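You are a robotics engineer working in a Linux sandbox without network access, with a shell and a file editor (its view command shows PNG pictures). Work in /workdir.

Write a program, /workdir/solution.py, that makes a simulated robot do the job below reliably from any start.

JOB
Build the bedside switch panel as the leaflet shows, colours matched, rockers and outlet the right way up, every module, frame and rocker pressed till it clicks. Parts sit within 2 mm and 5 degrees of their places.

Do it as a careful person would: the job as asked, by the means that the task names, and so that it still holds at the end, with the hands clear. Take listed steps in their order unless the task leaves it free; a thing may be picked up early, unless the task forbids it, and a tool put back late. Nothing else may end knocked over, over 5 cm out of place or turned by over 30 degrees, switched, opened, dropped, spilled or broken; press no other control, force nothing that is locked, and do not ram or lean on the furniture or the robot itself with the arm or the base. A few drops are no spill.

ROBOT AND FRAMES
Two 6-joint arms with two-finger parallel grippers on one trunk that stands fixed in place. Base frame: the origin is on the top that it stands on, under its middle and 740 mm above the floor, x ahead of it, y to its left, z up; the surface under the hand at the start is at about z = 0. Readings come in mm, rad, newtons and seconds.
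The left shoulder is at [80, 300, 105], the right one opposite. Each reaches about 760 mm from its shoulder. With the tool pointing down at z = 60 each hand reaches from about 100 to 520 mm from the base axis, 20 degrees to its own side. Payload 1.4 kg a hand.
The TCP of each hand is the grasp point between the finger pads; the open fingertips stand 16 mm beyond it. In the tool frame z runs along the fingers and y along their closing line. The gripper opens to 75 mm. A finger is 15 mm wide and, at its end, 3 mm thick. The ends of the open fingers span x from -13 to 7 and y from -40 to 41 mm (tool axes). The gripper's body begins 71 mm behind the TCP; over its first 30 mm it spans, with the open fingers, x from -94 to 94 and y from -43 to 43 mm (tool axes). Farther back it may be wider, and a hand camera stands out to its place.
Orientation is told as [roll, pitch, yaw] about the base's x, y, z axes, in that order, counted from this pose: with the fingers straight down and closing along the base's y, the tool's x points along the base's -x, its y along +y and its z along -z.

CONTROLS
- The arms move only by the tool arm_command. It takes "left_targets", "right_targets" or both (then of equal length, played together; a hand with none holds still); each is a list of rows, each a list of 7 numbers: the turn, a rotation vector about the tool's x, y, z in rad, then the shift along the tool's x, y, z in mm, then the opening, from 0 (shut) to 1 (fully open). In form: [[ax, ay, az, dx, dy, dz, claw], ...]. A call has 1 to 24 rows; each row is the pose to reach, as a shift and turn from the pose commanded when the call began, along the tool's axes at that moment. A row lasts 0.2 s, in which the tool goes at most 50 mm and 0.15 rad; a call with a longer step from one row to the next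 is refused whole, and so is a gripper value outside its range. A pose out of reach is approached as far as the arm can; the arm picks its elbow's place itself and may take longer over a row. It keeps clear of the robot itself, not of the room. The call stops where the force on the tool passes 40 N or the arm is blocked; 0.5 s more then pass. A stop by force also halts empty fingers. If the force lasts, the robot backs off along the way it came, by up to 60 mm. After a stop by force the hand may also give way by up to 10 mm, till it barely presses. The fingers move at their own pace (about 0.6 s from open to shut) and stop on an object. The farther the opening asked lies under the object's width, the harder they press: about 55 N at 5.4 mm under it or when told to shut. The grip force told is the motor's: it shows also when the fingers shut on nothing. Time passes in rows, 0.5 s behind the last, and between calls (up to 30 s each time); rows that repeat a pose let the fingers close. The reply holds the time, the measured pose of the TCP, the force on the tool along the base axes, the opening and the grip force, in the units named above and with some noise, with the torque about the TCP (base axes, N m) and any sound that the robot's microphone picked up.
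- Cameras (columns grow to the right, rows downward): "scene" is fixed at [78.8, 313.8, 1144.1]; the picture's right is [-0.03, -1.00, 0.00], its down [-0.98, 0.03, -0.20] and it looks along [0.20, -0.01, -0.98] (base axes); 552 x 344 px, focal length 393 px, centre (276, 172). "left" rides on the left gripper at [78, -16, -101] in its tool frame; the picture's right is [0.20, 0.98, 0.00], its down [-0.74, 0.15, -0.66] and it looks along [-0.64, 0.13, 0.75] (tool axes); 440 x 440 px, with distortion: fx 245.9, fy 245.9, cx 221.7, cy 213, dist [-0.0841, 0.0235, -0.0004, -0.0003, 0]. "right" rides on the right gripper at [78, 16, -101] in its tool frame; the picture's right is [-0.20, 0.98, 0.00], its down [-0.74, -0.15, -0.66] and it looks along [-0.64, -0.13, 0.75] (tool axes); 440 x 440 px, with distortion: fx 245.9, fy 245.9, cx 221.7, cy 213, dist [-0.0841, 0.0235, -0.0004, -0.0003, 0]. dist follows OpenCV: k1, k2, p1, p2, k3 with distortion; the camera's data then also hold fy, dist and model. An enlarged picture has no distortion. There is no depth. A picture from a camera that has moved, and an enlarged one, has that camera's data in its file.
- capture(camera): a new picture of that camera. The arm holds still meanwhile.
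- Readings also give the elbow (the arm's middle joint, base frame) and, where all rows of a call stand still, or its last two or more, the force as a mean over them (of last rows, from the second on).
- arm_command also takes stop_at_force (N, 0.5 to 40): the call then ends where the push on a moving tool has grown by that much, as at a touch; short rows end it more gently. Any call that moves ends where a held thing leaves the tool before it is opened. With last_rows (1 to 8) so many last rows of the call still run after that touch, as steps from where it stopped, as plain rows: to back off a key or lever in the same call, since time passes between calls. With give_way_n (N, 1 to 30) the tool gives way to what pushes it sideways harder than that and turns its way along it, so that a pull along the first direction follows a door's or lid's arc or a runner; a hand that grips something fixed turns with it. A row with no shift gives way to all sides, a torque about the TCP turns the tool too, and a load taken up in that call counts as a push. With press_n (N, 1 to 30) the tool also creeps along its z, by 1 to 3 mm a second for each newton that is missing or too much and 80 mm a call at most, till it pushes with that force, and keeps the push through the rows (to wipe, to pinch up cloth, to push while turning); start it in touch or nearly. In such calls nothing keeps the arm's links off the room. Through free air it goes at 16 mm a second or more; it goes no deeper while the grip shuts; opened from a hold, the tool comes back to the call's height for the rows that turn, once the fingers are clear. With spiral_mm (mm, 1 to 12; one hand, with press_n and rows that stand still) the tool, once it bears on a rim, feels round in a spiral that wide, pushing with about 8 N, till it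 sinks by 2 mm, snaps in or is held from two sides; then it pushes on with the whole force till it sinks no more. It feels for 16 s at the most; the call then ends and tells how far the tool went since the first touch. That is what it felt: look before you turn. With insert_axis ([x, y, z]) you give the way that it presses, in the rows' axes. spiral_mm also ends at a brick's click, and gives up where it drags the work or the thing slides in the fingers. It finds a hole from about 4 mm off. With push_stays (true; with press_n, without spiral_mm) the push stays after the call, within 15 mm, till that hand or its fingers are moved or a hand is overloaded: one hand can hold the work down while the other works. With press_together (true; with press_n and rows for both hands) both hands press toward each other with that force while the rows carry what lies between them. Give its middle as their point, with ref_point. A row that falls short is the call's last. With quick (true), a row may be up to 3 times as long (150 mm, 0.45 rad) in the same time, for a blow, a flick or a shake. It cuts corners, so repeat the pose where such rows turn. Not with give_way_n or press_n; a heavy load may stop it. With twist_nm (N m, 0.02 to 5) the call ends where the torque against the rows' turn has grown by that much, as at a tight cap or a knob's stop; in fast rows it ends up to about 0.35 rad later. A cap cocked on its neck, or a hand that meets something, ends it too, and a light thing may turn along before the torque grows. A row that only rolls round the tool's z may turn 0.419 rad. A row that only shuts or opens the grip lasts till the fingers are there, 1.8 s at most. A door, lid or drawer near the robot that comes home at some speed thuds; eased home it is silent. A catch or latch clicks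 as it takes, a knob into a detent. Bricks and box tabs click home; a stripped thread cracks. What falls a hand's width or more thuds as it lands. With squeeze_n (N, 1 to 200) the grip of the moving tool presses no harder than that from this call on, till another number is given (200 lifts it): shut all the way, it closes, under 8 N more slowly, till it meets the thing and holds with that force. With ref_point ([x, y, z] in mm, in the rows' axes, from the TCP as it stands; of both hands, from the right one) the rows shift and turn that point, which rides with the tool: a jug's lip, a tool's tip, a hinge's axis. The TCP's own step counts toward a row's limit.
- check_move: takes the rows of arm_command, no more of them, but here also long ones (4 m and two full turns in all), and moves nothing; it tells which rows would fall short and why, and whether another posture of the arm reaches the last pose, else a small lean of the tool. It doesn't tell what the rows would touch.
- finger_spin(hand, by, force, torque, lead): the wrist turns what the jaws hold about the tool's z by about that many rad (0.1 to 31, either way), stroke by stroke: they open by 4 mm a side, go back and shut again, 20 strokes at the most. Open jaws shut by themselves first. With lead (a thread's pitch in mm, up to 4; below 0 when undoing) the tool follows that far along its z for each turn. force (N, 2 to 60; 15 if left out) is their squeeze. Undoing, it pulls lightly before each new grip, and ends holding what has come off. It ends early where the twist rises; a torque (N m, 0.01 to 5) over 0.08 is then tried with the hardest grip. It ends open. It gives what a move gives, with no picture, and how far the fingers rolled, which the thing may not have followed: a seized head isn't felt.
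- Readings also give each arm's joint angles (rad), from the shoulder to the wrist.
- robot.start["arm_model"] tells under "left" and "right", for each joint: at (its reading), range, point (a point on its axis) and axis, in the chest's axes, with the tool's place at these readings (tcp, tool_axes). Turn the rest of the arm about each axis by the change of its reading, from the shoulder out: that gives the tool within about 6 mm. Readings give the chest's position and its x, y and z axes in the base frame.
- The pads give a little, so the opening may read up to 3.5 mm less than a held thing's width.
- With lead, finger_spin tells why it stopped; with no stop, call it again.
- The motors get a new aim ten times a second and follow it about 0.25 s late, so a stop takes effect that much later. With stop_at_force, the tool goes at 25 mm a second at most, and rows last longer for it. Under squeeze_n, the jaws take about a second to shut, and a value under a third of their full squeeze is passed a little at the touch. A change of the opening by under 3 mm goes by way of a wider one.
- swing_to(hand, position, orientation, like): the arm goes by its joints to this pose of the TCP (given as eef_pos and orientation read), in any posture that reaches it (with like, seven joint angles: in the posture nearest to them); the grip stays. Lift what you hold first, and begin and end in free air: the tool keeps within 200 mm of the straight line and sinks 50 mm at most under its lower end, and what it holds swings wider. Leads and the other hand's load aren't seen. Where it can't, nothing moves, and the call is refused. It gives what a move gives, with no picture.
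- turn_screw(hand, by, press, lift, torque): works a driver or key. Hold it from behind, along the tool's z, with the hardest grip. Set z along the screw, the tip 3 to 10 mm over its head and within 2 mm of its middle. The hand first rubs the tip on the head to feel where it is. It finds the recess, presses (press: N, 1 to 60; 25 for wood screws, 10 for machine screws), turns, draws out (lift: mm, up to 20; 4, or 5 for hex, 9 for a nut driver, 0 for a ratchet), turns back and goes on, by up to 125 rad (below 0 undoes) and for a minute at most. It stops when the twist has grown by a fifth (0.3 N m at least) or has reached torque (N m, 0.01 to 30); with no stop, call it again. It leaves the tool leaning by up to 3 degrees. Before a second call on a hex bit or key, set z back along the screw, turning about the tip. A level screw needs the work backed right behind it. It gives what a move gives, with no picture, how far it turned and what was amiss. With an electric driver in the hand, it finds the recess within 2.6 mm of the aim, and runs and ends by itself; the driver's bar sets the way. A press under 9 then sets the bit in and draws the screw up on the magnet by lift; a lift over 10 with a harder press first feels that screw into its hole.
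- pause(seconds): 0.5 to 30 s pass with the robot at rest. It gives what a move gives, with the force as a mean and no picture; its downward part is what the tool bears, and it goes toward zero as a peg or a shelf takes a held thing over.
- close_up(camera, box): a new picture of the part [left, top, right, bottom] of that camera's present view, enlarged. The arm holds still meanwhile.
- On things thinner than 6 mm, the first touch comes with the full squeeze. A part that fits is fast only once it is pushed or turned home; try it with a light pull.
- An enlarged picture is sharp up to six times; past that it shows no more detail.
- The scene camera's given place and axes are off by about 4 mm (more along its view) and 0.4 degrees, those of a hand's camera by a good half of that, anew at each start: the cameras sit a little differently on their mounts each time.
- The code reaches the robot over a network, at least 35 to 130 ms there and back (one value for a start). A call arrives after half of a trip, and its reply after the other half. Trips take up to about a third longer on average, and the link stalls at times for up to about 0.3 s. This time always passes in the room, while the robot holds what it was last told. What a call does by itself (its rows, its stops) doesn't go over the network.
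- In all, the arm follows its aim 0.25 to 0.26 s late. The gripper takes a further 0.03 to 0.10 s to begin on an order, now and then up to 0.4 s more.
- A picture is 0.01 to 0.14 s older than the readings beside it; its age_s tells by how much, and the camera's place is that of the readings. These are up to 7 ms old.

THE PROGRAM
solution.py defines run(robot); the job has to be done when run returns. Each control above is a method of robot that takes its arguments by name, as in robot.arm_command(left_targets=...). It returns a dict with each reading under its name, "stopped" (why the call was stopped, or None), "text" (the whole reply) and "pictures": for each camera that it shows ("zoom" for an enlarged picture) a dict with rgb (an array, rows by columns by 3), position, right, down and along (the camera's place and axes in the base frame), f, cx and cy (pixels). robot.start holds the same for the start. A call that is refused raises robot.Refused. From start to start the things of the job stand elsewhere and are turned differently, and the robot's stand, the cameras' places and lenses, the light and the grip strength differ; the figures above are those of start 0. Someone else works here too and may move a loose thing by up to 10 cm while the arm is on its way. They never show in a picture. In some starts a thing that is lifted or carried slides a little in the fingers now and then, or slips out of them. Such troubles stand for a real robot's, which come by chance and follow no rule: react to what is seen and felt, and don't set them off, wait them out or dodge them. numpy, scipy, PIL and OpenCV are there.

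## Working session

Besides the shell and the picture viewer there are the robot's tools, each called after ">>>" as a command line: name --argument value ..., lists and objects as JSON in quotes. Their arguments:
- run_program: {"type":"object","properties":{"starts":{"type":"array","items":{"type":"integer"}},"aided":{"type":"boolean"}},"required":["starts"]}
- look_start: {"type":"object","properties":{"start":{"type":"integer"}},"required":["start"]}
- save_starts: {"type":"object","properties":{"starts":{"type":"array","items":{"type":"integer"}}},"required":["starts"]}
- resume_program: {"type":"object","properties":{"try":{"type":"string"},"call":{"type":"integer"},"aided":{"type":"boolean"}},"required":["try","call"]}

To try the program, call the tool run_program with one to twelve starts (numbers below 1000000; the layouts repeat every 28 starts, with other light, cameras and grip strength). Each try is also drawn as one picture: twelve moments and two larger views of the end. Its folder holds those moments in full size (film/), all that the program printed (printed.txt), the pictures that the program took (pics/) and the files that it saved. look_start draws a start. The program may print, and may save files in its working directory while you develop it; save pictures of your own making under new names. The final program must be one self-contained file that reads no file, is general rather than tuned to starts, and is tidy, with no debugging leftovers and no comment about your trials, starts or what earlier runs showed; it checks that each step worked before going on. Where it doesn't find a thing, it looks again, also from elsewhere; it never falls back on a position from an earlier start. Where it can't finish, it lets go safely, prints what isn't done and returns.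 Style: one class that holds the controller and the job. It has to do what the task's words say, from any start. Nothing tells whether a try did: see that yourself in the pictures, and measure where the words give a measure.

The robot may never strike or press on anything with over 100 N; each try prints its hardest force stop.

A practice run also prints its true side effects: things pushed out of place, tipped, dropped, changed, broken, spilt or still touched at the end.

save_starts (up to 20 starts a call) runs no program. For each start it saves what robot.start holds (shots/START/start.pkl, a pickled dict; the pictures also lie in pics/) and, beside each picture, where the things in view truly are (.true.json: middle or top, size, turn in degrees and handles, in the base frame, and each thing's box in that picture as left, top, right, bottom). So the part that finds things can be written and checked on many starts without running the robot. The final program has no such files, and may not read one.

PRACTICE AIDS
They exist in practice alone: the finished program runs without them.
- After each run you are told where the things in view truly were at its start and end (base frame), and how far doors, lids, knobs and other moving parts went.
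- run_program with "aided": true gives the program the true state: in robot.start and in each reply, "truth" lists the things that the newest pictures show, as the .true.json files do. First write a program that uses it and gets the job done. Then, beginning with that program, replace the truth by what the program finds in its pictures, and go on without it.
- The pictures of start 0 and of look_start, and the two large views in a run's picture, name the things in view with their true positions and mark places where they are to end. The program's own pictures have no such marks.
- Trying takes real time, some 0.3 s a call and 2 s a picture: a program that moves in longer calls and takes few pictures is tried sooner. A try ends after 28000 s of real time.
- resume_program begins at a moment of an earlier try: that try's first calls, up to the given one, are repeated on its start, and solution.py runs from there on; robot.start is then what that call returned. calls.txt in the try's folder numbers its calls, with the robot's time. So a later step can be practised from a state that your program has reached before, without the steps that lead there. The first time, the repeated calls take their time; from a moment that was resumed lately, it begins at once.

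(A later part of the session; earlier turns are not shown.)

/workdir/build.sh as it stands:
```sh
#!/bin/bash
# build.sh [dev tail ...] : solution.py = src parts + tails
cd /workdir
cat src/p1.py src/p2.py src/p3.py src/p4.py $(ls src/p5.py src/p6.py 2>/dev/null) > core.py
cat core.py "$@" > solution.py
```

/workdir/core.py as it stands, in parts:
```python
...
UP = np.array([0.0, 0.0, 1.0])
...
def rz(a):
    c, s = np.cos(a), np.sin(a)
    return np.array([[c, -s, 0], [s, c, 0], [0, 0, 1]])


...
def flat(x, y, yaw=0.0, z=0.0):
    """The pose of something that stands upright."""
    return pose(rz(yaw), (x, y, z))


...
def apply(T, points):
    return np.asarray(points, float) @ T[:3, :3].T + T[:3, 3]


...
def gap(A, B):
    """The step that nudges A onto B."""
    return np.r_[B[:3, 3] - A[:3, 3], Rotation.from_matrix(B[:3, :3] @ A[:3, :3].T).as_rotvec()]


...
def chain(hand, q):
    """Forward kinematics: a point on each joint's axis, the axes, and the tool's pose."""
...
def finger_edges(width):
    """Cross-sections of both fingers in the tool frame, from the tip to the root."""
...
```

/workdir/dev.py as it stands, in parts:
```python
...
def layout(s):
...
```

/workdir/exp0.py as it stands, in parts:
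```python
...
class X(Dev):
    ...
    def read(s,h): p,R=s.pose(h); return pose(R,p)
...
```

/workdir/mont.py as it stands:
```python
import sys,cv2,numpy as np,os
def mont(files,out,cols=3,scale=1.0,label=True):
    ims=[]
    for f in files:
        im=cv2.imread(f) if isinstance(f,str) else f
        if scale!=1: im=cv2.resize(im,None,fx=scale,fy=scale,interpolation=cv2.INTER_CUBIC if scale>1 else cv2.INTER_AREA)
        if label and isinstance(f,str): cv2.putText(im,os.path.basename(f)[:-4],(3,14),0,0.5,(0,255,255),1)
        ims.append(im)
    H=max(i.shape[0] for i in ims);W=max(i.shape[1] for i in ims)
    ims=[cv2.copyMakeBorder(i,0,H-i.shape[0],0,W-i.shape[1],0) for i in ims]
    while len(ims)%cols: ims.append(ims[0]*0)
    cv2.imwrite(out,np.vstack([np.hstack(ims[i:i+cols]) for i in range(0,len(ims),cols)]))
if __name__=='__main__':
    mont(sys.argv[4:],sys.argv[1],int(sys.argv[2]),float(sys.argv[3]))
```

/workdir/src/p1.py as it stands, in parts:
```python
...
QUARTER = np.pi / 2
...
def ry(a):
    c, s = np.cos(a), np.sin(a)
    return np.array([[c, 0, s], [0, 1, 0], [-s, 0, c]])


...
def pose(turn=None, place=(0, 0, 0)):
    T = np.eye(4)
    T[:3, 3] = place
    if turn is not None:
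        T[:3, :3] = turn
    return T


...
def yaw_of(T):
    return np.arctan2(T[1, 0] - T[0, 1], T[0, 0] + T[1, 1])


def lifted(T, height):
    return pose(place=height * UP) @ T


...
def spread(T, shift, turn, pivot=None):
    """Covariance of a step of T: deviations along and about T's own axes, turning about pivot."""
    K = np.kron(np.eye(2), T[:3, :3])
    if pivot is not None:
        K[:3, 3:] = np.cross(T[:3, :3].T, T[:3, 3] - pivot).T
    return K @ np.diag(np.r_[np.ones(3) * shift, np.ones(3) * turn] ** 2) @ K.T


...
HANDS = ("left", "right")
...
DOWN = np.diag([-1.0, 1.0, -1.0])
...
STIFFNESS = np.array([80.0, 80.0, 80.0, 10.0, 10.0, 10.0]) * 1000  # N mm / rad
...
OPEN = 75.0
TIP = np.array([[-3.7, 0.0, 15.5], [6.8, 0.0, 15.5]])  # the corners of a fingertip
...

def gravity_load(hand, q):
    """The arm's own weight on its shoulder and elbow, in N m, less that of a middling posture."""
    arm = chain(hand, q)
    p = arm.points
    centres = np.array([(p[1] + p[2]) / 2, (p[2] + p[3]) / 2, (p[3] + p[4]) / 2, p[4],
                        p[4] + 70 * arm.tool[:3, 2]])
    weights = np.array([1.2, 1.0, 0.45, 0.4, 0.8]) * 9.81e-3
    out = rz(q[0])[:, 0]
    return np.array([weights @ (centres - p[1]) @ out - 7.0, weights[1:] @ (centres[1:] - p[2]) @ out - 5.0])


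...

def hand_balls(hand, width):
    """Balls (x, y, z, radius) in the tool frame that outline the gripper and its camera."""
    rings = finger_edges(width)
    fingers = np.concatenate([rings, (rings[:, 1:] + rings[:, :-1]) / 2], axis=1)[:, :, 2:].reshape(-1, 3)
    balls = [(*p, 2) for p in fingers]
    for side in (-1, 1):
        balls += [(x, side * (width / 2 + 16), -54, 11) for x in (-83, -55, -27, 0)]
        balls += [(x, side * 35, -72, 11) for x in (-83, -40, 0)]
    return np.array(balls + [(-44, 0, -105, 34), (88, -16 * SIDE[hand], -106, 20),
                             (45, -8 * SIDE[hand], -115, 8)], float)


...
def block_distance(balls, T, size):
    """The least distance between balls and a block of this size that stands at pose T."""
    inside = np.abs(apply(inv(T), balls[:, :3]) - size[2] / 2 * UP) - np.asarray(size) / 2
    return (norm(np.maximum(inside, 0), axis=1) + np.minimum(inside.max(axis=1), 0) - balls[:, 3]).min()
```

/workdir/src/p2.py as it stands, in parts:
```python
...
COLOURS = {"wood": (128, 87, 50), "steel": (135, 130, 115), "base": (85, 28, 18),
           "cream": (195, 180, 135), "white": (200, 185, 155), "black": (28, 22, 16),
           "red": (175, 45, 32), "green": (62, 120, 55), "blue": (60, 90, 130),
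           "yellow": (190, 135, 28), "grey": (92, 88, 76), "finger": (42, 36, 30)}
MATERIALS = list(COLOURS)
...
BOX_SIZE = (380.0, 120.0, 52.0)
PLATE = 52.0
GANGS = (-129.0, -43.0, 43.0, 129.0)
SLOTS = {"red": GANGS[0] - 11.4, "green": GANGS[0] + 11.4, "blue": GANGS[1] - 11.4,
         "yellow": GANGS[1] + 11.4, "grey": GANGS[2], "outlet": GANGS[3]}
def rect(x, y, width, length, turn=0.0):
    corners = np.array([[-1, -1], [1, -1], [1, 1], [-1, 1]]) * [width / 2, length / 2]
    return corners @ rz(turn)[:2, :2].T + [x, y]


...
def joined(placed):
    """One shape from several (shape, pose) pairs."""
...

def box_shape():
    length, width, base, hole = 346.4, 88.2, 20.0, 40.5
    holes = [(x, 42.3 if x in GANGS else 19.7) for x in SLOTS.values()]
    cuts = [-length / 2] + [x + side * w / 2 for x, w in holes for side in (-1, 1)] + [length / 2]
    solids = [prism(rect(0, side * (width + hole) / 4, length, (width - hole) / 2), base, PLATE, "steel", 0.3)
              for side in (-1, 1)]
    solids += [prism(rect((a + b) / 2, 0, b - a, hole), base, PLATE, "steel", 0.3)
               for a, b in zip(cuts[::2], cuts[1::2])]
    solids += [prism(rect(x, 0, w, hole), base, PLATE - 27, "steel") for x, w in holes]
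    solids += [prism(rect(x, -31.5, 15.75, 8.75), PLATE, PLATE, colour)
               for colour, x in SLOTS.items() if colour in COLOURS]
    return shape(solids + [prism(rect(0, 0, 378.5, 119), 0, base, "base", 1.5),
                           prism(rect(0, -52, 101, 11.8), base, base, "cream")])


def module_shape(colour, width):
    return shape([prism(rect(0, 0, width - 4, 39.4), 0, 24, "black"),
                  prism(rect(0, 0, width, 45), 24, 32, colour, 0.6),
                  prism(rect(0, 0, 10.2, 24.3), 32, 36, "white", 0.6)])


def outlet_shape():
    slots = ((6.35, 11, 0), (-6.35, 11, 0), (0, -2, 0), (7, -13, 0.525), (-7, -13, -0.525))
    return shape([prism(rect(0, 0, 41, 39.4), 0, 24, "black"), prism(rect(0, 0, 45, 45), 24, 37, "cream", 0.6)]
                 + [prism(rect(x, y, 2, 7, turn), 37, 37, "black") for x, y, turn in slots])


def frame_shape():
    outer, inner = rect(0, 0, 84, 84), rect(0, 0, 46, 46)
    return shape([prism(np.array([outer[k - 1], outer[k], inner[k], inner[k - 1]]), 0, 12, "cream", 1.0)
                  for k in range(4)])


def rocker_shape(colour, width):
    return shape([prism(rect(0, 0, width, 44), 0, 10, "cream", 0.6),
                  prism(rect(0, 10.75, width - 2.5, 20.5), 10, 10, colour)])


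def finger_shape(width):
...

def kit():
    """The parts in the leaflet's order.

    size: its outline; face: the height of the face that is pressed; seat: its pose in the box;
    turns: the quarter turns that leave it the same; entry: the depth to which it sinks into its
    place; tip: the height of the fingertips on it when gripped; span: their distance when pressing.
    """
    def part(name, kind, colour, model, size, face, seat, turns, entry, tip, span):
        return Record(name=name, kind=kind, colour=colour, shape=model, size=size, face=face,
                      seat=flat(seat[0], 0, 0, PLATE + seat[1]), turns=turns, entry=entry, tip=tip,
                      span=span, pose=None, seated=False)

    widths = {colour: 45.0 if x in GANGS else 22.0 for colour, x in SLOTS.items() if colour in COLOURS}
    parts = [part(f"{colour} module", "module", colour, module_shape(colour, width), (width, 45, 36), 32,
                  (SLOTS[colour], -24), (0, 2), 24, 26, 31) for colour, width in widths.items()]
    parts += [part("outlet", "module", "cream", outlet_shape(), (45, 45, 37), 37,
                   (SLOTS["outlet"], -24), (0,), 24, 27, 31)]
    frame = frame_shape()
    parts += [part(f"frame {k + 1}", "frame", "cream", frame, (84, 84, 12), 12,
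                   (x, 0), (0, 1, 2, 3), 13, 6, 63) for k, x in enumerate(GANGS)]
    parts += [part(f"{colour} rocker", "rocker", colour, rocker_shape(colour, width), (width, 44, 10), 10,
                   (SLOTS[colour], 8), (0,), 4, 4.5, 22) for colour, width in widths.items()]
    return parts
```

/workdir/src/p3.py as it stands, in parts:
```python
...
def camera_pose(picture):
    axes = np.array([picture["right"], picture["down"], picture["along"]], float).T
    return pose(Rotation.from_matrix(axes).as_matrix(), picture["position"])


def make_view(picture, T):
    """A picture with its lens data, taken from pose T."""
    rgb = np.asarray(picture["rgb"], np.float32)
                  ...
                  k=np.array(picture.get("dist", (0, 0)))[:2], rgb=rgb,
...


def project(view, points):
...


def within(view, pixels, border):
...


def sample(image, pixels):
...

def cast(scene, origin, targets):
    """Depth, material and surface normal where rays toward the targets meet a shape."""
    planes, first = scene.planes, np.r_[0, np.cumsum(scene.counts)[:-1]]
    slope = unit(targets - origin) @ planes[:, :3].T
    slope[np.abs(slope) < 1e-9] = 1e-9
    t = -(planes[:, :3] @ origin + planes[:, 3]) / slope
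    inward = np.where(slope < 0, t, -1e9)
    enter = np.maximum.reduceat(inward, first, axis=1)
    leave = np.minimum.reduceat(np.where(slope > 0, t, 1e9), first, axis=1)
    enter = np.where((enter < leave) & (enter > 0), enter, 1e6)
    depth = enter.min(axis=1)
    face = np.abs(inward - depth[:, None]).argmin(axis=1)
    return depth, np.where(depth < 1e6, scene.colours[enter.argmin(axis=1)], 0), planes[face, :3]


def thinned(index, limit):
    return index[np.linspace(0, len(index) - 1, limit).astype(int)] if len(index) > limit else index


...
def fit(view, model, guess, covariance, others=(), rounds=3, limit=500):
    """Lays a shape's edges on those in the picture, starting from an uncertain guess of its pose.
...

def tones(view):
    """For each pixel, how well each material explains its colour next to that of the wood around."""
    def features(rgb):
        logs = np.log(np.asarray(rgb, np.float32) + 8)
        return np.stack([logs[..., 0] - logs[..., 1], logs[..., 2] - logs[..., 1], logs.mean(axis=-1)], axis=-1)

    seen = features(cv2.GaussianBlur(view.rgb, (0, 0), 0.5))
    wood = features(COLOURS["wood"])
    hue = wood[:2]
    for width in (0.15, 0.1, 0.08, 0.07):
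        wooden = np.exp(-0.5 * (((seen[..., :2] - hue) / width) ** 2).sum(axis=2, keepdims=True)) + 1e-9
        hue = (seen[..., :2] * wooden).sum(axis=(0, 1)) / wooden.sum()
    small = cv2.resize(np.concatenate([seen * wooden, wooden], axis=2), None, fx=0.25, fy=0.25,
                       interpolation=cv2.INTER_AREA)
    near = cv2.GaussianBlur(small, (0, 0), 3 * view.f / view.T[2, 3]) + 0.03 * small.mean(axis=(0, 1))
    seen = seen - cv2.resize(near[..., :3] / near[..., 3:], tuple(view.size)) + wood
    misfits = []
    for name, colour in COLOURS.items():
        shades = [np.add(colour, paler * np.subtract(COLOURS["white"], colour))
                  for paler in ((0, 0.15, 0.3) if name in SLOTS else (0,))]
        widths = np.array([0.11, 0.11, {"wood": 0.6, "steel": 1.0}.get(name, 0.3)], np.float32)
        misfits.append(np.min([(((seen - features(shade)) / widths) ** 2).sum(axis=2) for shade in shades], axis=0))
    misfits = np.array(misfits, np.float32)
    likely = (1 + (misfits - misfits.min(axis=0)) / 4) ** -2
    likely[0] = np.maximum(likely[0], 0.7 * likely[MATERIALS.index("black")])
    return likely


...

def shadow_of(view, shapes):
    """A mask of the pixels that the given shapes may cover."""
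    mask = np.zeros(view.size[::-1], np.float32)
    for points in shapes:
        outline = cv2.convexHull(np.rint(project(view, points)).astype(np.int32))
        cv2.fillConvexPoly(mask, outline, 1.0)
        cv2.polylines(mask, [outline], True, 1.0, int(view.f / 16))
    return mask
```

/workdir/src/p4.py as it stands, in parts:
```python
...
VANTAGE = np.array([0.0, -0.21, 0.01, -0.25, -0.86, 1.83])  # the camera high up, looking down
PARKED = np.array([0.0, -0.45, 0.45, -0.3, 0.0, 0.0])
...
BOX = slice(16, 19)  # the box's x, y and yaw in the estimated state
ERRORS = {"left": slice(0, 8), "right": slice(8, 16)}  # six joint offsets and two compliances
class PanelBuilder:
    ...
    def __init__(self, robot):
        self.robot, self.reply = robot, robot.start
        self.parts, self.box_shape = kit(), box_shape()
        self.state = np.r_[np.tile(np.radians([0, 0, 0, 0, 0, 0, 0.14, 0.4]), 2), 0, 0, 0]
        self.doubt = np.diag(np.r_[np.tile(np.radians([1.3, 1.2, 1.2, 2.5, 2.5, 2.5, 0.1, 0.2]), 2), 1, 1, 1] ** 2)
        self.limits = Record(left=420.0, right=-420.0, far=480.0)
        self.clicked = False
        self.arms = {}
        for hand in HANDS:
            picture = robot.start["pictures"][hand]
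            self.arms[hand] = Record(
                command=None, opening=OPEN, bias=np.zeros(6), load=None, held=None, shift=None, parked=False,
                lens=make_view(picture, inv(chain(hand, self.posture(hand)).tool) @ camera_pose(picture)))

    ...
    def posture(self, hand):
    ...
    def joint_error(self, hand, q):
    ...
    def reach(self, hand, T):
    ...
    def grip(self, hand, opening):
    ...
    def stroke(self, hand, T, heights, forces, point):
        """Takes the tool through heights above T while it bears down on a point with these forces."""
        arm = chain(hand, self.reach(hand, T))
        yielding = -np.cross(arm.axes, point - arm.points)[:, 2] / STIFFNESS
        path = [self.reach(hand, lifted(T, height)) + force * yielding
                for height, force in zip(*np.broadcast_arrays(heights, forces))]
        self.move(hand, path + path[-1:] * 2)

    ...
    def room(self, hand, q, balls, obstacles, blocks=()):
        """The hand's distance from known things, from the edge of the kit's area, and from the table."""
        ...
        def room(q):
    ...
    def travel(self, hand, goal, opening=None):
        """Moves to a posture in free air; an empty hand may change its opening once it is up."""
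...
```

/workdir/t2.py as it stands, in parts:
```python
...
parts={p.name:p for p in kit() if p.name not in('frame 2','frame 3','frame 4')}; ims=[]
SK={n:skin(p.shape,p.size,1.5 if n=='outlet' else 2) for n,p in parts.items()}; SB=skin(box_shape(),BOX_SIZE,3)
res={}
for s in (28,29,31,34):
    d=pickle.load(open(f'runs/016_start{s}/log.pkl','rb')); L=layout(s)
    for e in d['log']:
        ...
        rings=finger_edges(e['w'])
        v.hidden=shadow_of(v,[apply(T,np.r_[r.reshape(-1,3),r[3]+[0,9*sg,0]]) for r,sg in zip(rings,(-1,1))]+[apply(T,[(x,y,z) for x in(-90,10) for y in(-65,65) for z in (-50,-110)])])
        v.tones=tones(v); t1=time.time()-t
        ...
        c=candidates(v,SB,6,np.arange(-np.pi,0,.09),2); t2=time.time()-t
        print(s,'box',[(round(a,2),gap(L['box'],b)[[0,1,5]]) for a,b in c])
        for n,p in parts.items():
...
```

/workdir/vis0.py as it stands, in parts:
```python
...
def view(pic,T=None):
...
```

View /workdir/v/m.png

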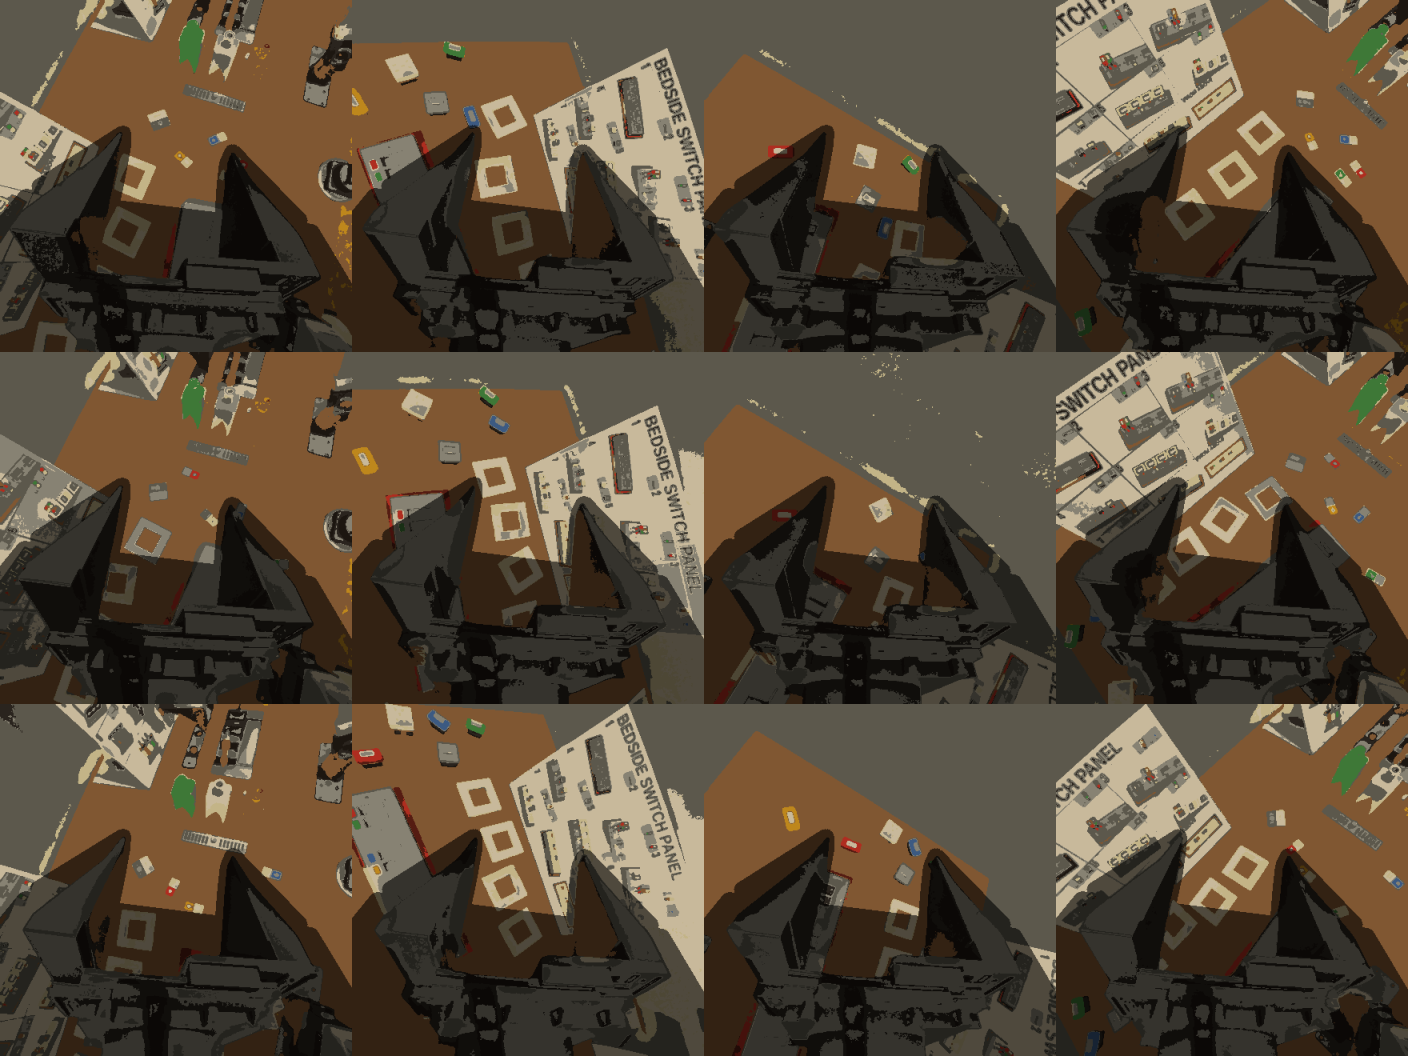

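```bash
cd /workdir && python3 - <<'E'
s=open('src/p3.py').read()
s=s[:s.index('def tones(view):')]+'''def hidden_by(view, hulls):
    """A mask of the pixels that these convex things may cover."""
    mask = np.zeros(view.size[::-1], np.float32)
    for points in hulls:
        outline = cv2.convexHull(np.rint(project(view, points)).astype(np.int32))
        cv2.fillConvexPoly(mask, outline, 1.0)
        cv2.polylines(mask, [outline], True, 1.0, int(view.f / 16))
    return mask


def in_sight(view, points):
    """Which points show in the picture, clear of the hand."""
    ahead = (points - view.T[:3, 3]) @ view.T[:3, 2] > 1
    pixels = project(view, points)
    return ahead & within(view, pixels, 1) & (sample(view.hidden, pixels) < 0.5)


def tones(view):
    """For each pixel, how well each material explains its colour next to that of the wood around."""
    def features(rgb):
        logs = np.log(np.asarray(rgb, np.float32) + 8)
        return np.stack([logs[..., 0] - logs[..., 1], logs[..., 2] - logs[..., 1], logs.mean(axis=-1)], axis=-1)

    seen, wood = features(cv2.GaussianBlur(view.rgb, (0, 0), 0.5)), features(COLOURS["wood"])
    hue = wood[:2]
    for width in (0.15, 0.1, 0.08, 0.07):
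        wooden = np.exp(-0.5 * (((seen[..., :2] - hue) / width) ** 2).sum(axis=2)) * (1 - view.hidden) + 1e-9
        hue = np.tensordot(wooden, seen[..., :2]) / wooden.sum()
    small = cv2.resize(np.dstack([seen * wooden[..., None], wooden]), None, fx=0.25, fy=0.25,
                       interpolation=cv2.INTER_AREA)
    near = cv2.GaussianBlur(small, (0, 0), 3 * view.f / view.T[2, 3]) + 0.03 * small.mean(axis=(0, 1))
    seen = np.moveaxis(seen - cv2.resize(near[..., :3] / near[..., 3:], tuple(view.size)) + wood, 2, 0).copy()
    misfits = []
    for name, colour in COLOURS.items():
        shades = [features(np.add(colour, paler * np.subtract(COLOURS["white"], colour)))
                  for paler in ((0, 0.15, 0.3) if name in SLOTS or name == "base" else (0,))]
        widths = (0.11, 0.11, {"wood": 0.5, "steel": 1.0}.get(name, 0.3))
        misfits.append(np.min([sum(((seen[k] - shade[k]) / widths[k]) ** 2 for k in range(3)) for shade in shades], 0))
    likely = (1 + (np.array(misfits) - np.min(misfits, axis=0)) / 4) ** -2
    likely[0] = np.maximum(likely[0], 0.6 * likely[MATERIALS.index("black")])
    return likely


def skin(model, size, step, least=0.0):
    """A shape and a margin of table, seen from above: for each material its points and its weight."""
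    x, y = (np.arange(step / 2, side / 2 + 8, step) for side in size[:2])
    grid = np.stack(np.meshgrid(np.r_[-x, x], np.r_[-y, y], 0), axis=-1).reshape(-1, 3)
    depth, materials, _ = cast(model, 1e5 * UP, grid)
    grid[:, 2] = np.where(materials > 0, 1e5 - depth, size[2] - 4)
    shares = np.bincount(materials) / len(grid)
    weights = np.minimum(shares, 0.1) * (shares > least)
    return [(material, grid[materials == material], weight / weights.sum())
            for material, weight in enumerate(weights) if weight]


def likeness(view, patches, T):
    """How well the colours in the picture fit a thing at pose T, from 0 to 1."""
    score = 1.0
    for material, points, weight in patches:
        points = apply(T, points)
        likely, clear = sample(view.tones[material], project(view, points)), in_sight(view, points)
        score *= ((likely @ clear + 0.01 * len(points)) / (clear.sum() + 0.05 * len(points))) ** weight
    return score


def candidates(view, patches, cell, yaws, count):
    """The upright poses on the table at which a thing's colours fit the picture best, with their scores."""
    height = np.concatenate([points[:, 2] for material, points, _ in patches if material]).mean()
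    xs, ys = np.arange(30, 650, cell), view.T[1, 3] + np.arange(-520, 520, cell)
    grid = np.stack(np.meshgrid(xs, ys, height), axis=-1)[:, :, 0]
    half = int(max(norm(points[:, :2], axis=1).max() for _, points, _ in patches) / cell) + 2
    clear = in_sight(view, grid).astype(np.float32)
    left, top, width, length = cv2.boundingRect(cv2.dilate(clear, np.ones((half, half))).astype(np.uint8))
    if not width:
        return []
    grid, clear = grid[top:top + length, left:left + width], clear[top:top + length, left:left + width]
    maps = [sample(view.tones[material], project(view, grid)) * clear for material, _, _ in patches]
    scores = np.ones((len(yaws),) + clear.shape, np.float32)
    for score, yaw in zip(scores, yaws):
        for likely, (_, points, weight) in zip(maps, patches):
            x, y, _ = np.rint(points @ rz(yaw).T / cell).astype(int).T + half
            kernel = np.zeros((2 * half + 1,) * 2, np.float32)
            np.add.at(kernel, (y, x), 1 / len(points))
            fitting, shown = (cv2.filter2D(m, -1, kernel, borderType=cv2.BORDER_CONSTANT) for m in (likely, clear))
            score *= ((fitting + 0.01) / (shown + 0.15)) ** weight
    best, found = scores.max(axis=0), []
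    for _ in range(count):
        at = np.unravel_index(best.argmax(), best.shape)
        found.append((best[at], flat(*grid[at][:2], yaws[scores[:, at[0], at[1]].argmax()])))
        best[norm(grid - grid[at], axis=2) < 30] = 0
    return found


'''
open('src/p3.py','w').write(s)
s=open('t2.py').read()
s=s.replace('shadow_of','hidden_by').replace("for x in(-90,10) for y in(-65,65) for z in (-50,-110)","for x in(-85,10) for y in(-70,70) for z in (-62,-110)").replace("BOX_SIZE,3)","BOX_SIZE,3,.05)").replace("round(a,2)","'%.2f'%a")
open('t2.py','w').write(s)
E
./build.sh x1.py; export OMP_NUM_THREADS=1; python3 t2.py
```

```text
28 box [('0.49', array([20.  , -0.1 ,  0.03])), ('0.48', array([ -88.  , -114.1 ,    1.38]))]
28 box [('0.50', array([ 2.  , -0.3 , -0.06])), ('0.44', array([32.  , -0.3 ,  0.12]))]
28 box [('0.36', array([-52.  , 468.4 ,  -1.68])), ('0.36', array([-82.  , 468.4 ,  -1.68]))]
28 box [('0.38', array([20.  ,  8.1 ,  0.12])), ('0.38', array([-94.  , -75.9 ,  -1.41]))]
29 box [('0.47', array([-126.  ,  -92.3 ,    1.43])), ('0.46', array([12.  , -2.3 , -0.01]))]
29 box [('0.43', array([ 0.  ,  7.2 , -0.01])), ('0.42', array([156.  , 463.2 ,  -1.45]))]
29 box [('0.37', array([-66.  , 477.  ,  -1.45])), ('0.37', array([ -6.  , 477.  ,  -1.45]))]
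29 box [('0.39', array([12.  , 22.9 , -0.01])), ('0.38', array([318.  , -49.1 ,  -0.01]))]
31 box [('0.44', array([  72.  , -766.  ,   -0.06])), ('0.42', array([  66.  , -664.  ,   -0.06]))]
31 box [('0.60', array([ 0.  , 14.  ,  0.03])), ('0.54', array([-12.  ,  92.  ,   0.03]))]
31 box [('0.46', array([0.  , 1.6 , 0.03])), ('0.42', array([-6.  , 79.6 ,  0.12]))]
31 box [('0.37', array([372.  , -72.7 ,  -0.15])), ('0.36', array([ 390.  , -228.7 ,    0.93]))]
34 box [('0.64', array([ -1.  , -29.1 ,  -0.03])), ('0.60', array([ -7.  , -59.1 ,  -0.03]))]
34 box [('0.35', array([155.  , 454.7 ,  -1.38])), ('0.35', array([359.  ,  46.7 ,   0.24]))]
34 box [('0.38', array([257.  , 433.2 ,  -1.38])), ('0.38', array([347.  ,  49.2 ,   0.06]))]
34 box [('0.41', array([ 101.  , -753.3 ,    0.15])), ('0.37', array([ 101.  , -723.3 ,    0.15]))]
34 box [('0.64', array([-1.  , 15.6 , -0.03])), ('0.61', array([ 5.  , 45.6 , -0.03]))]
0.16826939582824707 0.8970880508422852 7.017812252044678
red module 3 true [0.68 0.68 0.63 0.62] false [0.51 0.48 0.47 0.42 0.41 0.41]
green module 6 true [0.66 0.66 0.63 0.62 0.58 0.47 0.31 0.27] false [0.53 0.52 0.5  0.49 0.43 0.37]
blue module 3 true [0.6  0.58 0.57 0.56 0.55] false [0.49 0.49 0.45 0.43 0.33 0.33]
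yellow module 1 true [0.69 0.65 0.58] false [0.51 0.49 0.48 0.48 0.43 0.42]
grey module 5 true [0.75 0.72 0.7  0.67 0.6 ] false [0.7  0.69 0.69 0.67 0.66 0.66]
outlet 7 true [0.54 0.53 0.51 0.49 0.46 0.43] false [0.51 0.5  0.5  0.49 0.49 0.49]
frame 1 24 true [0.69 0.69 0.69 0.68 0.68 0.67 0.67 0.66 0.65 0.65 0.65 0.65] false [0.62 0.59 0.58 0.58 0.57 0.57]
red rocker 5 true [0.64 0.63 0.61 0.49 0.48] false [0.67 0.4  0.4  0.4  0.37 0.36]
green rocker 3 true [0.73 0.71 0.68] false [0.55 0.54 0.53 0.52 0.52 0.51]
blue rocker 5 true [0.7  0.69 0.67 0.67 0.65 0.55] false [0.45 0.39 0.39 0.39 0.38 0.38]
yellow rocker 6 true [0.71 0.71 0.69 0.66 0.66 0.63] false [0.49 0.49 0.46 0.45 0.45 0.45]
grey rocker 8 true [0.78 0.77 0.76 0.76 0.72 0.69 0.65 0.59] false [0.68 0.66 0.65 0.65 0.65 0.62]
```

```bash
cd /workdir && cat > t3.py <<'E'
from dev import *
from mont import mont
parts={p.name:p for p in kit() if p.name in('frame 1','outlet','grey module','grey rocker','green module','red rocker')}; ims={}
SK={n:skin(p.shape,p.size,1.5 if n=='outlet' else 2) for n,p in parts.items()}
for s in (28,29,31,34):
    d=pickle.load(open(f'runs/016_start{s}/log.pkl','rb')); L=layout(s)
    for e in d['log']:
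        if 'dist' not in e['pic']: continue
        v=make_view(e['pic'],camera_pose(e['pic'])); T=chain(e['h'],e['q']).tool
        rings=finger_edges(e['w'])
        v.hidden=hidden_by(v,[apply(T,np.r_[r.reshape(-1,3),r[3]+[0,9*sg,0]]) for r,sg in zip(rings,(-1,1))]+[apply(T,[(x,y,z) for x in(-85,10) for y in(-70,70) for z in (-62,-110)])])
        v.tones=tones(v)
        for n,p in parts.items():
            c=candidates(v,SK[n],3 if p.kind!='frame' else 4,np.arange(0,2*np.pi/len(p.turns),np.pi/12),5 if p.kind=='frame' else 2)
            tr=[T for m,T in L.items() if m==n or m[:5]==n[:5]=='frame']
            for a,b in c:
                if not tr: continue
                hit=min(norm(gap(T,b)[:2]) for T in tr)<38
                g=np.mgrid[-60:60,-60:60].T; P=apply(b,np.dstack([g,np.full((120,120),p.face)]))
                im=sample(v.rgb,project(v,P))[...,::-1].astype(np.uint8).copy(); cv2.putText(im,'%.2f'%a,(2,14),0,.5,(0,255,0) if hit else (0,0,255),2)
                ims.setdefault(n,[]).append((a,hit,im))
rows=[]
for n,l in ims.items():
    l.sort(key=lambda x:-x[0]); f=[x[2] for x in l if not x[1]][:8]; t=[x[2] for x in l if x[1]][-3:]
    rows+=f+t+[f[0]*0]*(11-len(f)-len(t))
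mont(rows,'v/m.png',11)
E
export OMP_NUM_THREADS=1; python3 t3.py
```

```text
(no output)
```

View /workdir/v/m.png

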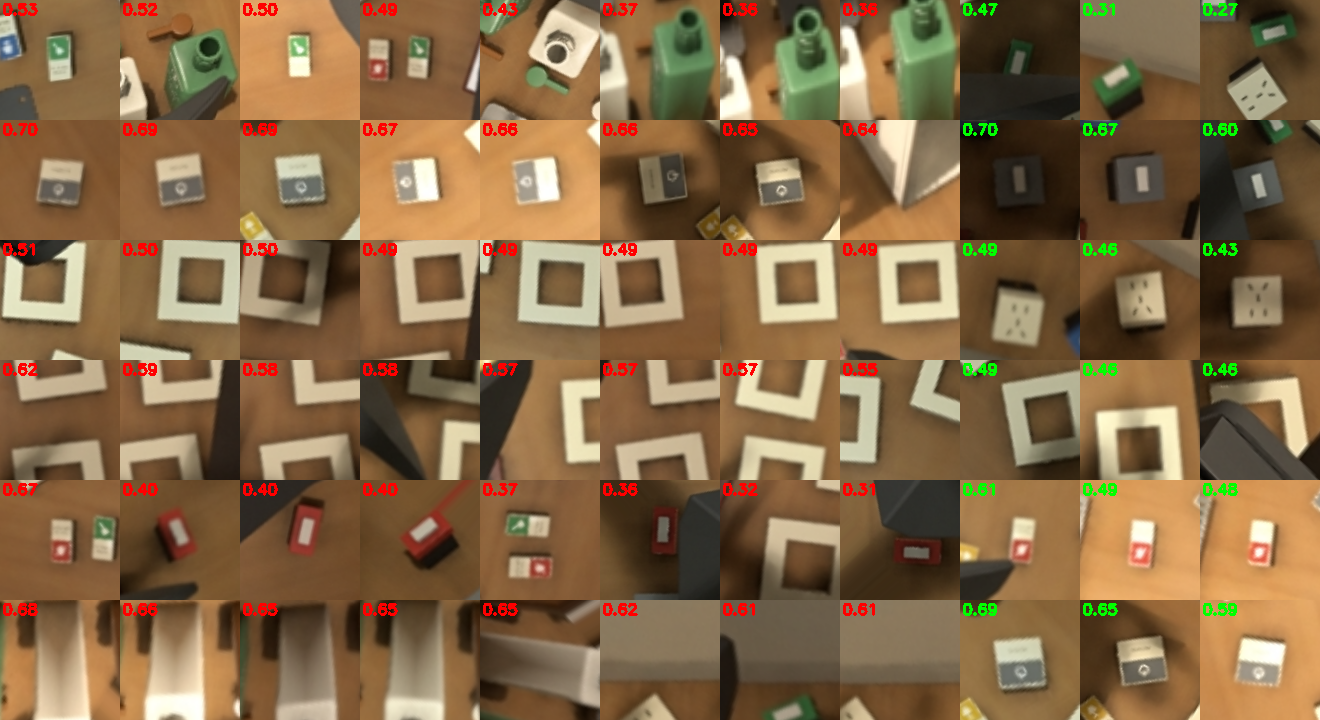

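```bash
cd /workdir && python3 - <<'E'
s=open('src/p3.py').read()
a=s.index('def likeness('); b=s.index('def candidates(')
s=s[:a]+'''def likeness(view, part, T):
    """The correlation between the pattern on a part's face and the picture, were the part at pose T."""
    points = np.concatenate([points for _, points, _ in part.skin])
    expected = np.concatenate([[list(COLOURS.values())[material]] * len(points) for material, points, _ in part.skin])
    face = (np.abs(points[:, :2]) < np.array(part.size[:2]) / 2 - 2).all(axis=1) & in_sight(view, apply(T, points))
    if face.sum() < 40:
        return 0.0
    a, b = (features(rgb) * [2, 2, 1] for rgb in (expected[face], sample(view.image, project(view, apply(T, points[face])))))
    a, b = a - a.mean(axis=0), b - b.mean(axis=0)
    return (a * b).sum() / (norm(a) * norm(b) + 1e-6)


'''+s[b:]
s=s.replace('''    def features(rgb):
        logs = np.log(np.asarray(rgb, np.float32) + 8)
        return np.stack([logs[..., 0] - logs[..., 1], logs[..., 2] - logs[..., 1], logs.mean(axis=-1)], axis=-1)

''','')
s=s.replace('''def tones(view):''','''def features(rgb):
    """Redness, blueness and brightness, all as logarithms."""
    logs = np.log(np.asarray(rgb, np.float32) + 8)
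    return np.stack([logs[..., 0] - logs[..., 1], logs[..., 2] - logs[..., 1], logs.mean(axis=-1)], axis=-1)


def tones(view):''')
# skin belongs with the shapes, cast with it
a=s.index('def skin('); b=s.index('def likeness('); skin=s[a:b]; s=s[:a]+s[b:]
a=s.index('def cast('); b=s.index('def thinned('); cast=s[a:b]; s=s[:a]+s[b:]
open('src/p3.py','w').write(s)
s=open('src/p2.py').read()
s=s.replace('def box_shape():',cast+skin+'def box_shape():')
s=s[:s.index('def kit():')]+'''# For each kind of part, heights above its underside or its seat. tip: of the fingertips when they
# grip it; rim: of the part where it would catch on its way in; rest: where it rests before it
# clicks. span: the fingers' distance when they press it.
KINDS = {"module": dict(tip=26.0, rim=24.0, rest=8.0, span=31.0),
         "frame": dict(tip=6.0, rim=8.0, rest=2.0, span=63.0),
         "rocker": dict(tip=4.5, rim=4.0, rest=1.0, span=22.0)}
TILTS = (0.0, 0.2, -0.2, 0.4, -0.4, 0.55, 0.68)


def finger_pose(turn, tilt, height, offset=0.0):
    """The tool over a part's middle, or beside it along the closing line, with its tips at this height."""
    R = rz(turn * QUARTER) @ ry(-tilt) @ DOWN
    x, y, _ = R @ [-0.5, offset, -12.0]
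    return pose(R, (x, y, height - (TIP @ R.T)[:, 2].min()))


def make_part(name, kind, model, size, face, seat, turns, entry):
    """face: the height of the face that is pressed; seat: its pose in the box; turns: the quarter turns
    that leave it the same; entry: the height above its seat at which it is clear of its neighbours."""
    part = Record(name=name, kind=kind, shape=model, size=size, face=face, seat=seat, turns=turns, entry=entry,
                  skin=skin(model, size, 1.0 if name == "outlet" else 2.0), pose=None, sighting=None,
                  placed=False, seated=False, **KINDS[kind])
    part.grasps = [Record(T=finger_pose(turn, tilt, part.tip, offset), turn=turn, tilt=tilt, failures=0,
                          width=19.0 if kind == "frame" else size[1 - turn % 2])
                   for turn in range(4) for tilt in TILTS for offset in ((-32.5, 32.5) if kind == "frame" else (0,))]
    return part


def kit():
    """The parts in the leaflet's order."""
    switches = [(colour, 45.0 if x in GANGS else 22.0, x, colour in ("green", "yellow"))
                for colour, x in SLOTS.items() if colour != "outlet"]
    parts = [make_part(f"{colour} module", "module", module_shape(colour, width), (width, 45, 36), 32,
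                       flat(x, 0, 0, PLATE - 24), (0, 2), 31 if second else 24) for colour, width, x, second in switches]
    parts += [make_part("outlet", "module", outlet_shape(), (45, 45, 37), 37,
                        flat(SLOTS["outlet"], 0, 0, PLATE - 24), (0,), 24)]
    parts += [make_part(f"frame {k + 1}", "frame", frame_shape(), (84, 84, 12), 12,
                        flat(x, 0, 0, PLATE), (0, 1, 2, 3), 13) for k, x in enumerate(GANGS)]
    parts += [make_part(f"{colour} rocker", "rocker", rocker_shape(colour, width), (width, 44, 10), 10,
                        flat(x, 0, 0, PLATE + 8), (0,), 10 if second else 4) for colour, width, x, second in switches]
    return parts


'''
open('src/p2.py','w').write(s)
s=open('src/p4.py').read()
s=s.replace('''        self.parts, self.box_shape = kit(), box_shape()
''','''        self.parts, self.bare_box, self.box_found = kit(), box_shape(), False
''').replace('''load=None, held=None, shift=None, parked=False,
''','''load=None, held=None, gripped=0.0,
                shift=None, calibrated=False, parked=False,
''').replace('''        arm = chain(hand, self.reach(hand, T))
        yielding = -np.cross(arm.axes, point - arm.points)[:, 2] / STIFFNESS
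        path = [self.reach(hand, lifted(T, height)) + force * yielding
''','''        per_newton = yielding(hand, self.reach(hand, T), point)
        path = [self.reach(hand, lifted(T, height)) + force * per_newton
''')
s+='''
    def make_room(self, hand):
        """Parks the other arm if it is over the kit's area."""
        other = HANDS[hand == "left"]
        if not self.arms[other].parked and self.limits.right - 120 < self.tool(other)[1, 3] < self.limits.left + 120:
            self.travel(other, PARKED)
            self.arms[other].parked = True
'''
open('src/p4.py','w').write(s)
s=open('src/p1.py').read()
s=s.replace('''def gravity_load(''','''def yielding(hand, q, point):
    """How far the joints' aim must lie beyond q for the tool to bear down on a point with one newton."""
    arm = chain(hand, q)
    return -np.cross(arm.axes, point - arm.points)[:, 2] / STIFFNESS


def gravity_load(''')
open('src/p1.py','w').write(s)
E
cat > src/p5.py <<'E'

    # Looking.

    def lens(self, hand, q):
        """The hand's camera at posture q, without a picture."""
        return Record(**{**vars(self.arms[hand].lens), "T": self.tool(hand, q) @ self.arms[hand].lens.T})

    def look(self, hand, centre=None, radius=None):
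        """A picture from the hand's camera; given a centre, a close-up of the ball around it."""
        arm, q = self.arms[hand], self.posture(hand)
        if centre is None:
            picture = self.robot.capture(camera=hand)["pictures"][hand]
        else:
            lens = self.lens(hand, q)
            half = np.clip(lens.f * radius / norm(centre - lens.T[:3, 3]), 40, lens.size.min() / 2 - 1)
            middle = np.clip(project(lens, centre), half, lens.size - half)
            box = [int(edge) for edge in np.r_[middle - half, middle + half]]
            picture = self.robot.close_up(camera=hand, box=box)["pictures"]["zoom"]
        view = make_view(picture, inv(chain(hand, q).tool) @ camera_pose(picture))
        view.T[:3, 3] += 0 if arm.shift is None else arm.shift
        view.hand, view.mount, view.hand_shape = hand, view.T, finger_shape(self.width(hand))
        view.hidden = hidden_by(view, hand_hulls(self.width(hand)))
        self.align(view)
        return view

    def align(self, view):
        """Sets the newest view where the present estimate puts the hand."""
        view.tool = self.tool(view.hand)
        view.T, view.fingers = view.tool @ view.mount, [(view.hand_shape, view.tool)]

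    def measure_mount(self, hand):
        """Finds from a picture of the open fingers how the camera really sits on the hand."""
        view = self.look(hand, apply(self.tool(hand), (-10, 0, -8)), 68)
        seen = fit(view, view.hand_shape, view.tool, spread(view.tool, 2.2, 0.002), rounds=4)
        if seen.score > 0.3:
            self.arms[hand].shift = -(inv(view.tool) @ seen.T)[:3, 3]

    @property
    def box(self):
        return flat(*self.state[BOX])

    def panel(self):
        """The shape of the box with the parts that have clicked home."""
        return joined([(self.bare_box, np.eye(4))] + [(part.shape, part.seat) for part in self.parts if part.seated])

    def uncertainty(self, view, T, is_box=False):
        """How errors of the state would shift a thing at T as the view shows it, and that shift's covariance."""
        q = self.posture(view.hand)
        arm = chain(view.hand, q + self.joint_error(view.hand, q))
        J = np.c_[np.cross(arm.axes, T[:3, 3] - arm.points), arm.axes].T
        H = np.zeros((6, len(self.state)))
        H[:, ERRORS[view.hand]] = -np.c_[J, J[:, 1:3] * gravity_load(view.hand, q)]
        H[[0, 1, 5], BOX] = np.eye(3) * is_box
        return H, H @ self.doubt @ H.T + spread(T, 1.0, 0.006, view.tool[:3, 3])

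    def sight_box(self, view, others=()):
        """Measures the box where it is expected, and so refines the estimate of the arm's errors."""
        self.doubt[BOX, BOX] += np.diag([1.0, 1.0, 0.004]) ** 2
        H, covariance = self.uncertainty(view, self.box, is_box=True)
        seen = fit(view, self.panel(), self.box, covariance, [*view.fingers, *others], rounds=4)
        if seen.score < 0.42 or seen.length < 250:
            return None
        gain, in_hand = self.doubt @ H.T @ inv(covariance), inv(view.tool) @ seen.T
        self.state += gain @ gap(self.box, seen.T)
        self.doubt -= gain @ (covariance - seen.covariance) @ gain.T
        self.arms[view.hand].calibrated = True
        self.align(view)
        for part in self.parts:
            self.update_pose(part)
        return view.tool @ in_hand

    def find_box(self, view):
        """Searches a whole picture for the box."""
        model, fits = self.panel(), []
        for _, guess in candidates(view, skin(self.bare_box, BOX_SIZE, 3.0, 0.05), 6, np.arange(-np.pi, 0, 0.09), 3):
            for T in (guess, guess @ flat(0, 0, np.pi)):
                covariance = spread(T, (18, 6, 6), (0.03, 0.03, 0.05))
                fits.append(fit(view, model, T, covariance, view.fingers, limit=300))
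        best = max(fits, key=lambda seen: seen.score * (seen.length > 500), default=None)
        if best and best.score > 0.45 and best.length > 500:
            self.state[BOX] = *best.T[:2, 3], yaw_of(best.T)
            self.doubt[BOX, :] = self.doubt[:, BOX] = 0
            self.doubt[BOX, BOX] = np.diag([40, 40, 0.1]) ** 2
            self.box_found = self.sight_box(view, start=best.T) is not None

    def recognise(self, view, part, guess, shift, turn):
        """Measures a part that stands near the guess, and notes it; None if that part isn't there."""
        others = view.fingers + [(other.shape, other.pose) for other in self.loose() if other is not part
                                 and norm(other.pose[:2, 3] - guess[:2, 3]) < 90]
        covariance = self.uncertainty(view, guess)[1] + spread(guess, (shift, shift, 0.3), (0.003, 0.003, turn))
        seen = fit(view, part.shape, guess, covariance, others, limit=300)
        turned = [seen.T @ flat(0, 0, k * QUARTER) for k in range(4 // len(part.turns))]
        best = max(turned, key=lambda T: likeness(view, part, T))
        if best is not turned[0]:
            seen = fit(view, part.shape, best, spread(best, 1.5, 0.02), others, limit=300)
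        if seen.score < 0.42 or likeness(view, part, seen.T) < 0.45:
            return None
        part.sighting = Record(hand=view.hand, q=self.posture(view.hand), eye=view.mount[:3, 3], T=inv(view.tool) @ seen.T)
        self.update_pose(part)
        return seen.T

    def update_pose(self, part):
        """Puts a part on the table along the line on which it was last seen."""
        if part.sighting:
            tool = self.tool(part.sighting.hand, part.sighting.q)
            eye, T = apply(tool, part.sighting.eye), tool @ part.sighting.T
            ray = apply(T, part.face * UP) - eye
            part.pose = flat(*(eye + ray * (part.face - eye[2]) / ray[2])[:2], yaw_of(T))

    def loose(self):
        return [part for part in self.parts if part.pose is not None]

    def blocks(self, but=None):
        """The poses and sizes of what stands on the table."""
        box = [(self.box, (*BOX_SIZE[:2], 20)), (self.box, (347, 89, 70))] if self.box_found else []
        return box + [(part.pose, part.size) for part in self.loose() if part is not but]

    def scan(self, view):
        """Searches a whole picture for the parts that are missing, and checks each find in a close-up."""
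        missing = [part for part in self.parts if part.pose is None and not part.placed and part is not self.arms[view.hand].load]
        close_ups, guesses = [], {}
        for part in sorted(missing, key=lambda part: ("frame", "rocker", "module").index(part.kind)):
            key = "frame" if part.kind == "frame" else part.name
            if key not in guesses:
                yaws = np.arange(0, 2 * np.pi / len(part.turns), np.pi / 12)
                guesses[key] = candidates(view, part.skin, 3, yaws, 7 if part.kind == "frame" else 4)
            while guesses[key] and part.pose is None:
                score, guess = guesses[key].pop(0)
                ball = np.array([[*guess[:2, 3], 5, part.size[0] / 4]])
                taken = any(block_distance(ball, T, size) < 0 for T, size in self.blocks())
                if score < 0.42 or taken or self.box_found and norm(guess[:2, 3] - self.box[:2, 3]) > 560:
                    continue
                corners = apply(guess, np.c_[rect(0, 0, *np.add(part.size[:2], 16)), np.full(4, part.face)])
                if not in_sight(view, corners).all():
                    continue
                if not any(in_sight(close_up, corners).all() for close_up in close_ups):
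                    close_ups.append(self.look(view.hand, guess[:3, 3], 170))
                self.recognise(next((c for c in close_ups if in_sight(c, corners).all()), view), part, guess, 4, 0.15)

    def vantage(self, hands, cells, weights):
        """The high posture from which one of these hands sees the most of the weighted cells."""
        options = []
        for hand in hands:
            balls, obstacles = self.outline(hand, OPEN), self.obstacles(hand, parked=True)
            for q in [VANTAGE * [1, 1, 1, 1, side, side] + [turn, 0, 0, 0, 0, 0]
                      for side in (1, -1) for turn in np.arange(-1.2, 1.3, 0.2)]:
                if self.room(hand, q, balls, obstacles).least > 10:
                    lens = self.lens(hand, q)
                    pixels = project(lens, cells)
                    shown = within(lens, pixels, 25) & (pixels[:, 1] < 170 + 0.5 * np.abs(pixels[:, 0] - 220))
                    gain = (weights * shown).sum() * (0.5 if self.arms[hand].parked or not self.arms[hand].command is not None and hand == "right" else 1)
                    options.append((gain, hand, q, shown))
        return max(options, key=lambda option: option[0])[1:]

    def survey(self, done, hands=HANDS, near=None):
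        """Looks over the table from one high posture after another, until done() holds."""
        cells = np.stack(np.meshgrid(np.arange(80, 600, 25), np.arange(-500, 900, 25), 20), axis=-1).reshape(-1, 3)
        unseen = np.ones(len(cells))
        for _ in range(10):
            if done():
                return
            if near is not None:
                weights = np.exp(-norm(cells[:, :2] - near[:2], axis=1) / 70)
            elif self.box_found:
                weights = np.abs(cells[:, 1] - self.box[1, 3]) < 400
            else:
                weights = (cells[:, 0] < 400) & (np.abs(cells[:, 1]) < 600)
            hand, q, shown = self.vantage(hands, cells, weights * unseen)
            unseen[shown] *= 0.15
            arm = self.arms[hand]
            if self.box_found or hand == "right":
                self.make_room(hand)
            self.travel(hand, q, None if arm.load else OPEN if arm.shift is None else 0)
            if arm.shift is None and not arm.load:
                self.measure_mount(hand)
                self.grip(hand, 0)
            view = self.look(hand)
            view.tones = tones(view)
            if not self.box_found:
                self.find_box(view)
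            else:
                self.sight_box(view)
            self.scan(view)
            self.set_limits()
        if not done():
            raise RuntimeError("something of the kit is not to be seen")

    def set_limits(self):
        """The hands keep to the area that the kit takes up, as nothing else is known to be free."""
        if self.box_found:
            spots = [T[:2, 3] for T, _ in self.blocks()] + list(apply(self.box, [(-250, 0, 0), (250, 0, 0)])[:, :2])
            self.kit_spots += spots
            y = np.array(self.kit_spots)[:, 1]
            self.limits.left, self.limits.right = y.max() + 55, y.min() - 55
            self.limits.far = max([self.limits.far] + [part.pose[0, 3] + 45 for part in self.loose() if part.kind == "frame"])
E
python3 - <<'E'
s=open('/workdir/src/p1.py').read()
s=s.replace('''def hand_balls(''','''def hand_hulls(width):
    """The corners of three convex bodies in the tool frame: each finger, and the gripper."""
    fingers = [np.r_[rings.reshape(-1, 3), rings[-1] + [0, 9 * side, 0]] for side, rings in zip((-1, 1), finger_edges(width))]
    return fingers + [np.array([(x, y, z) for x in (-85, 10) for y in (-70, 70) for z in (-62, -110)])]


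def hand_balls(''')
open('/workdir/src/p1.py','w').write(s)
E
```

```text
(no output)
```

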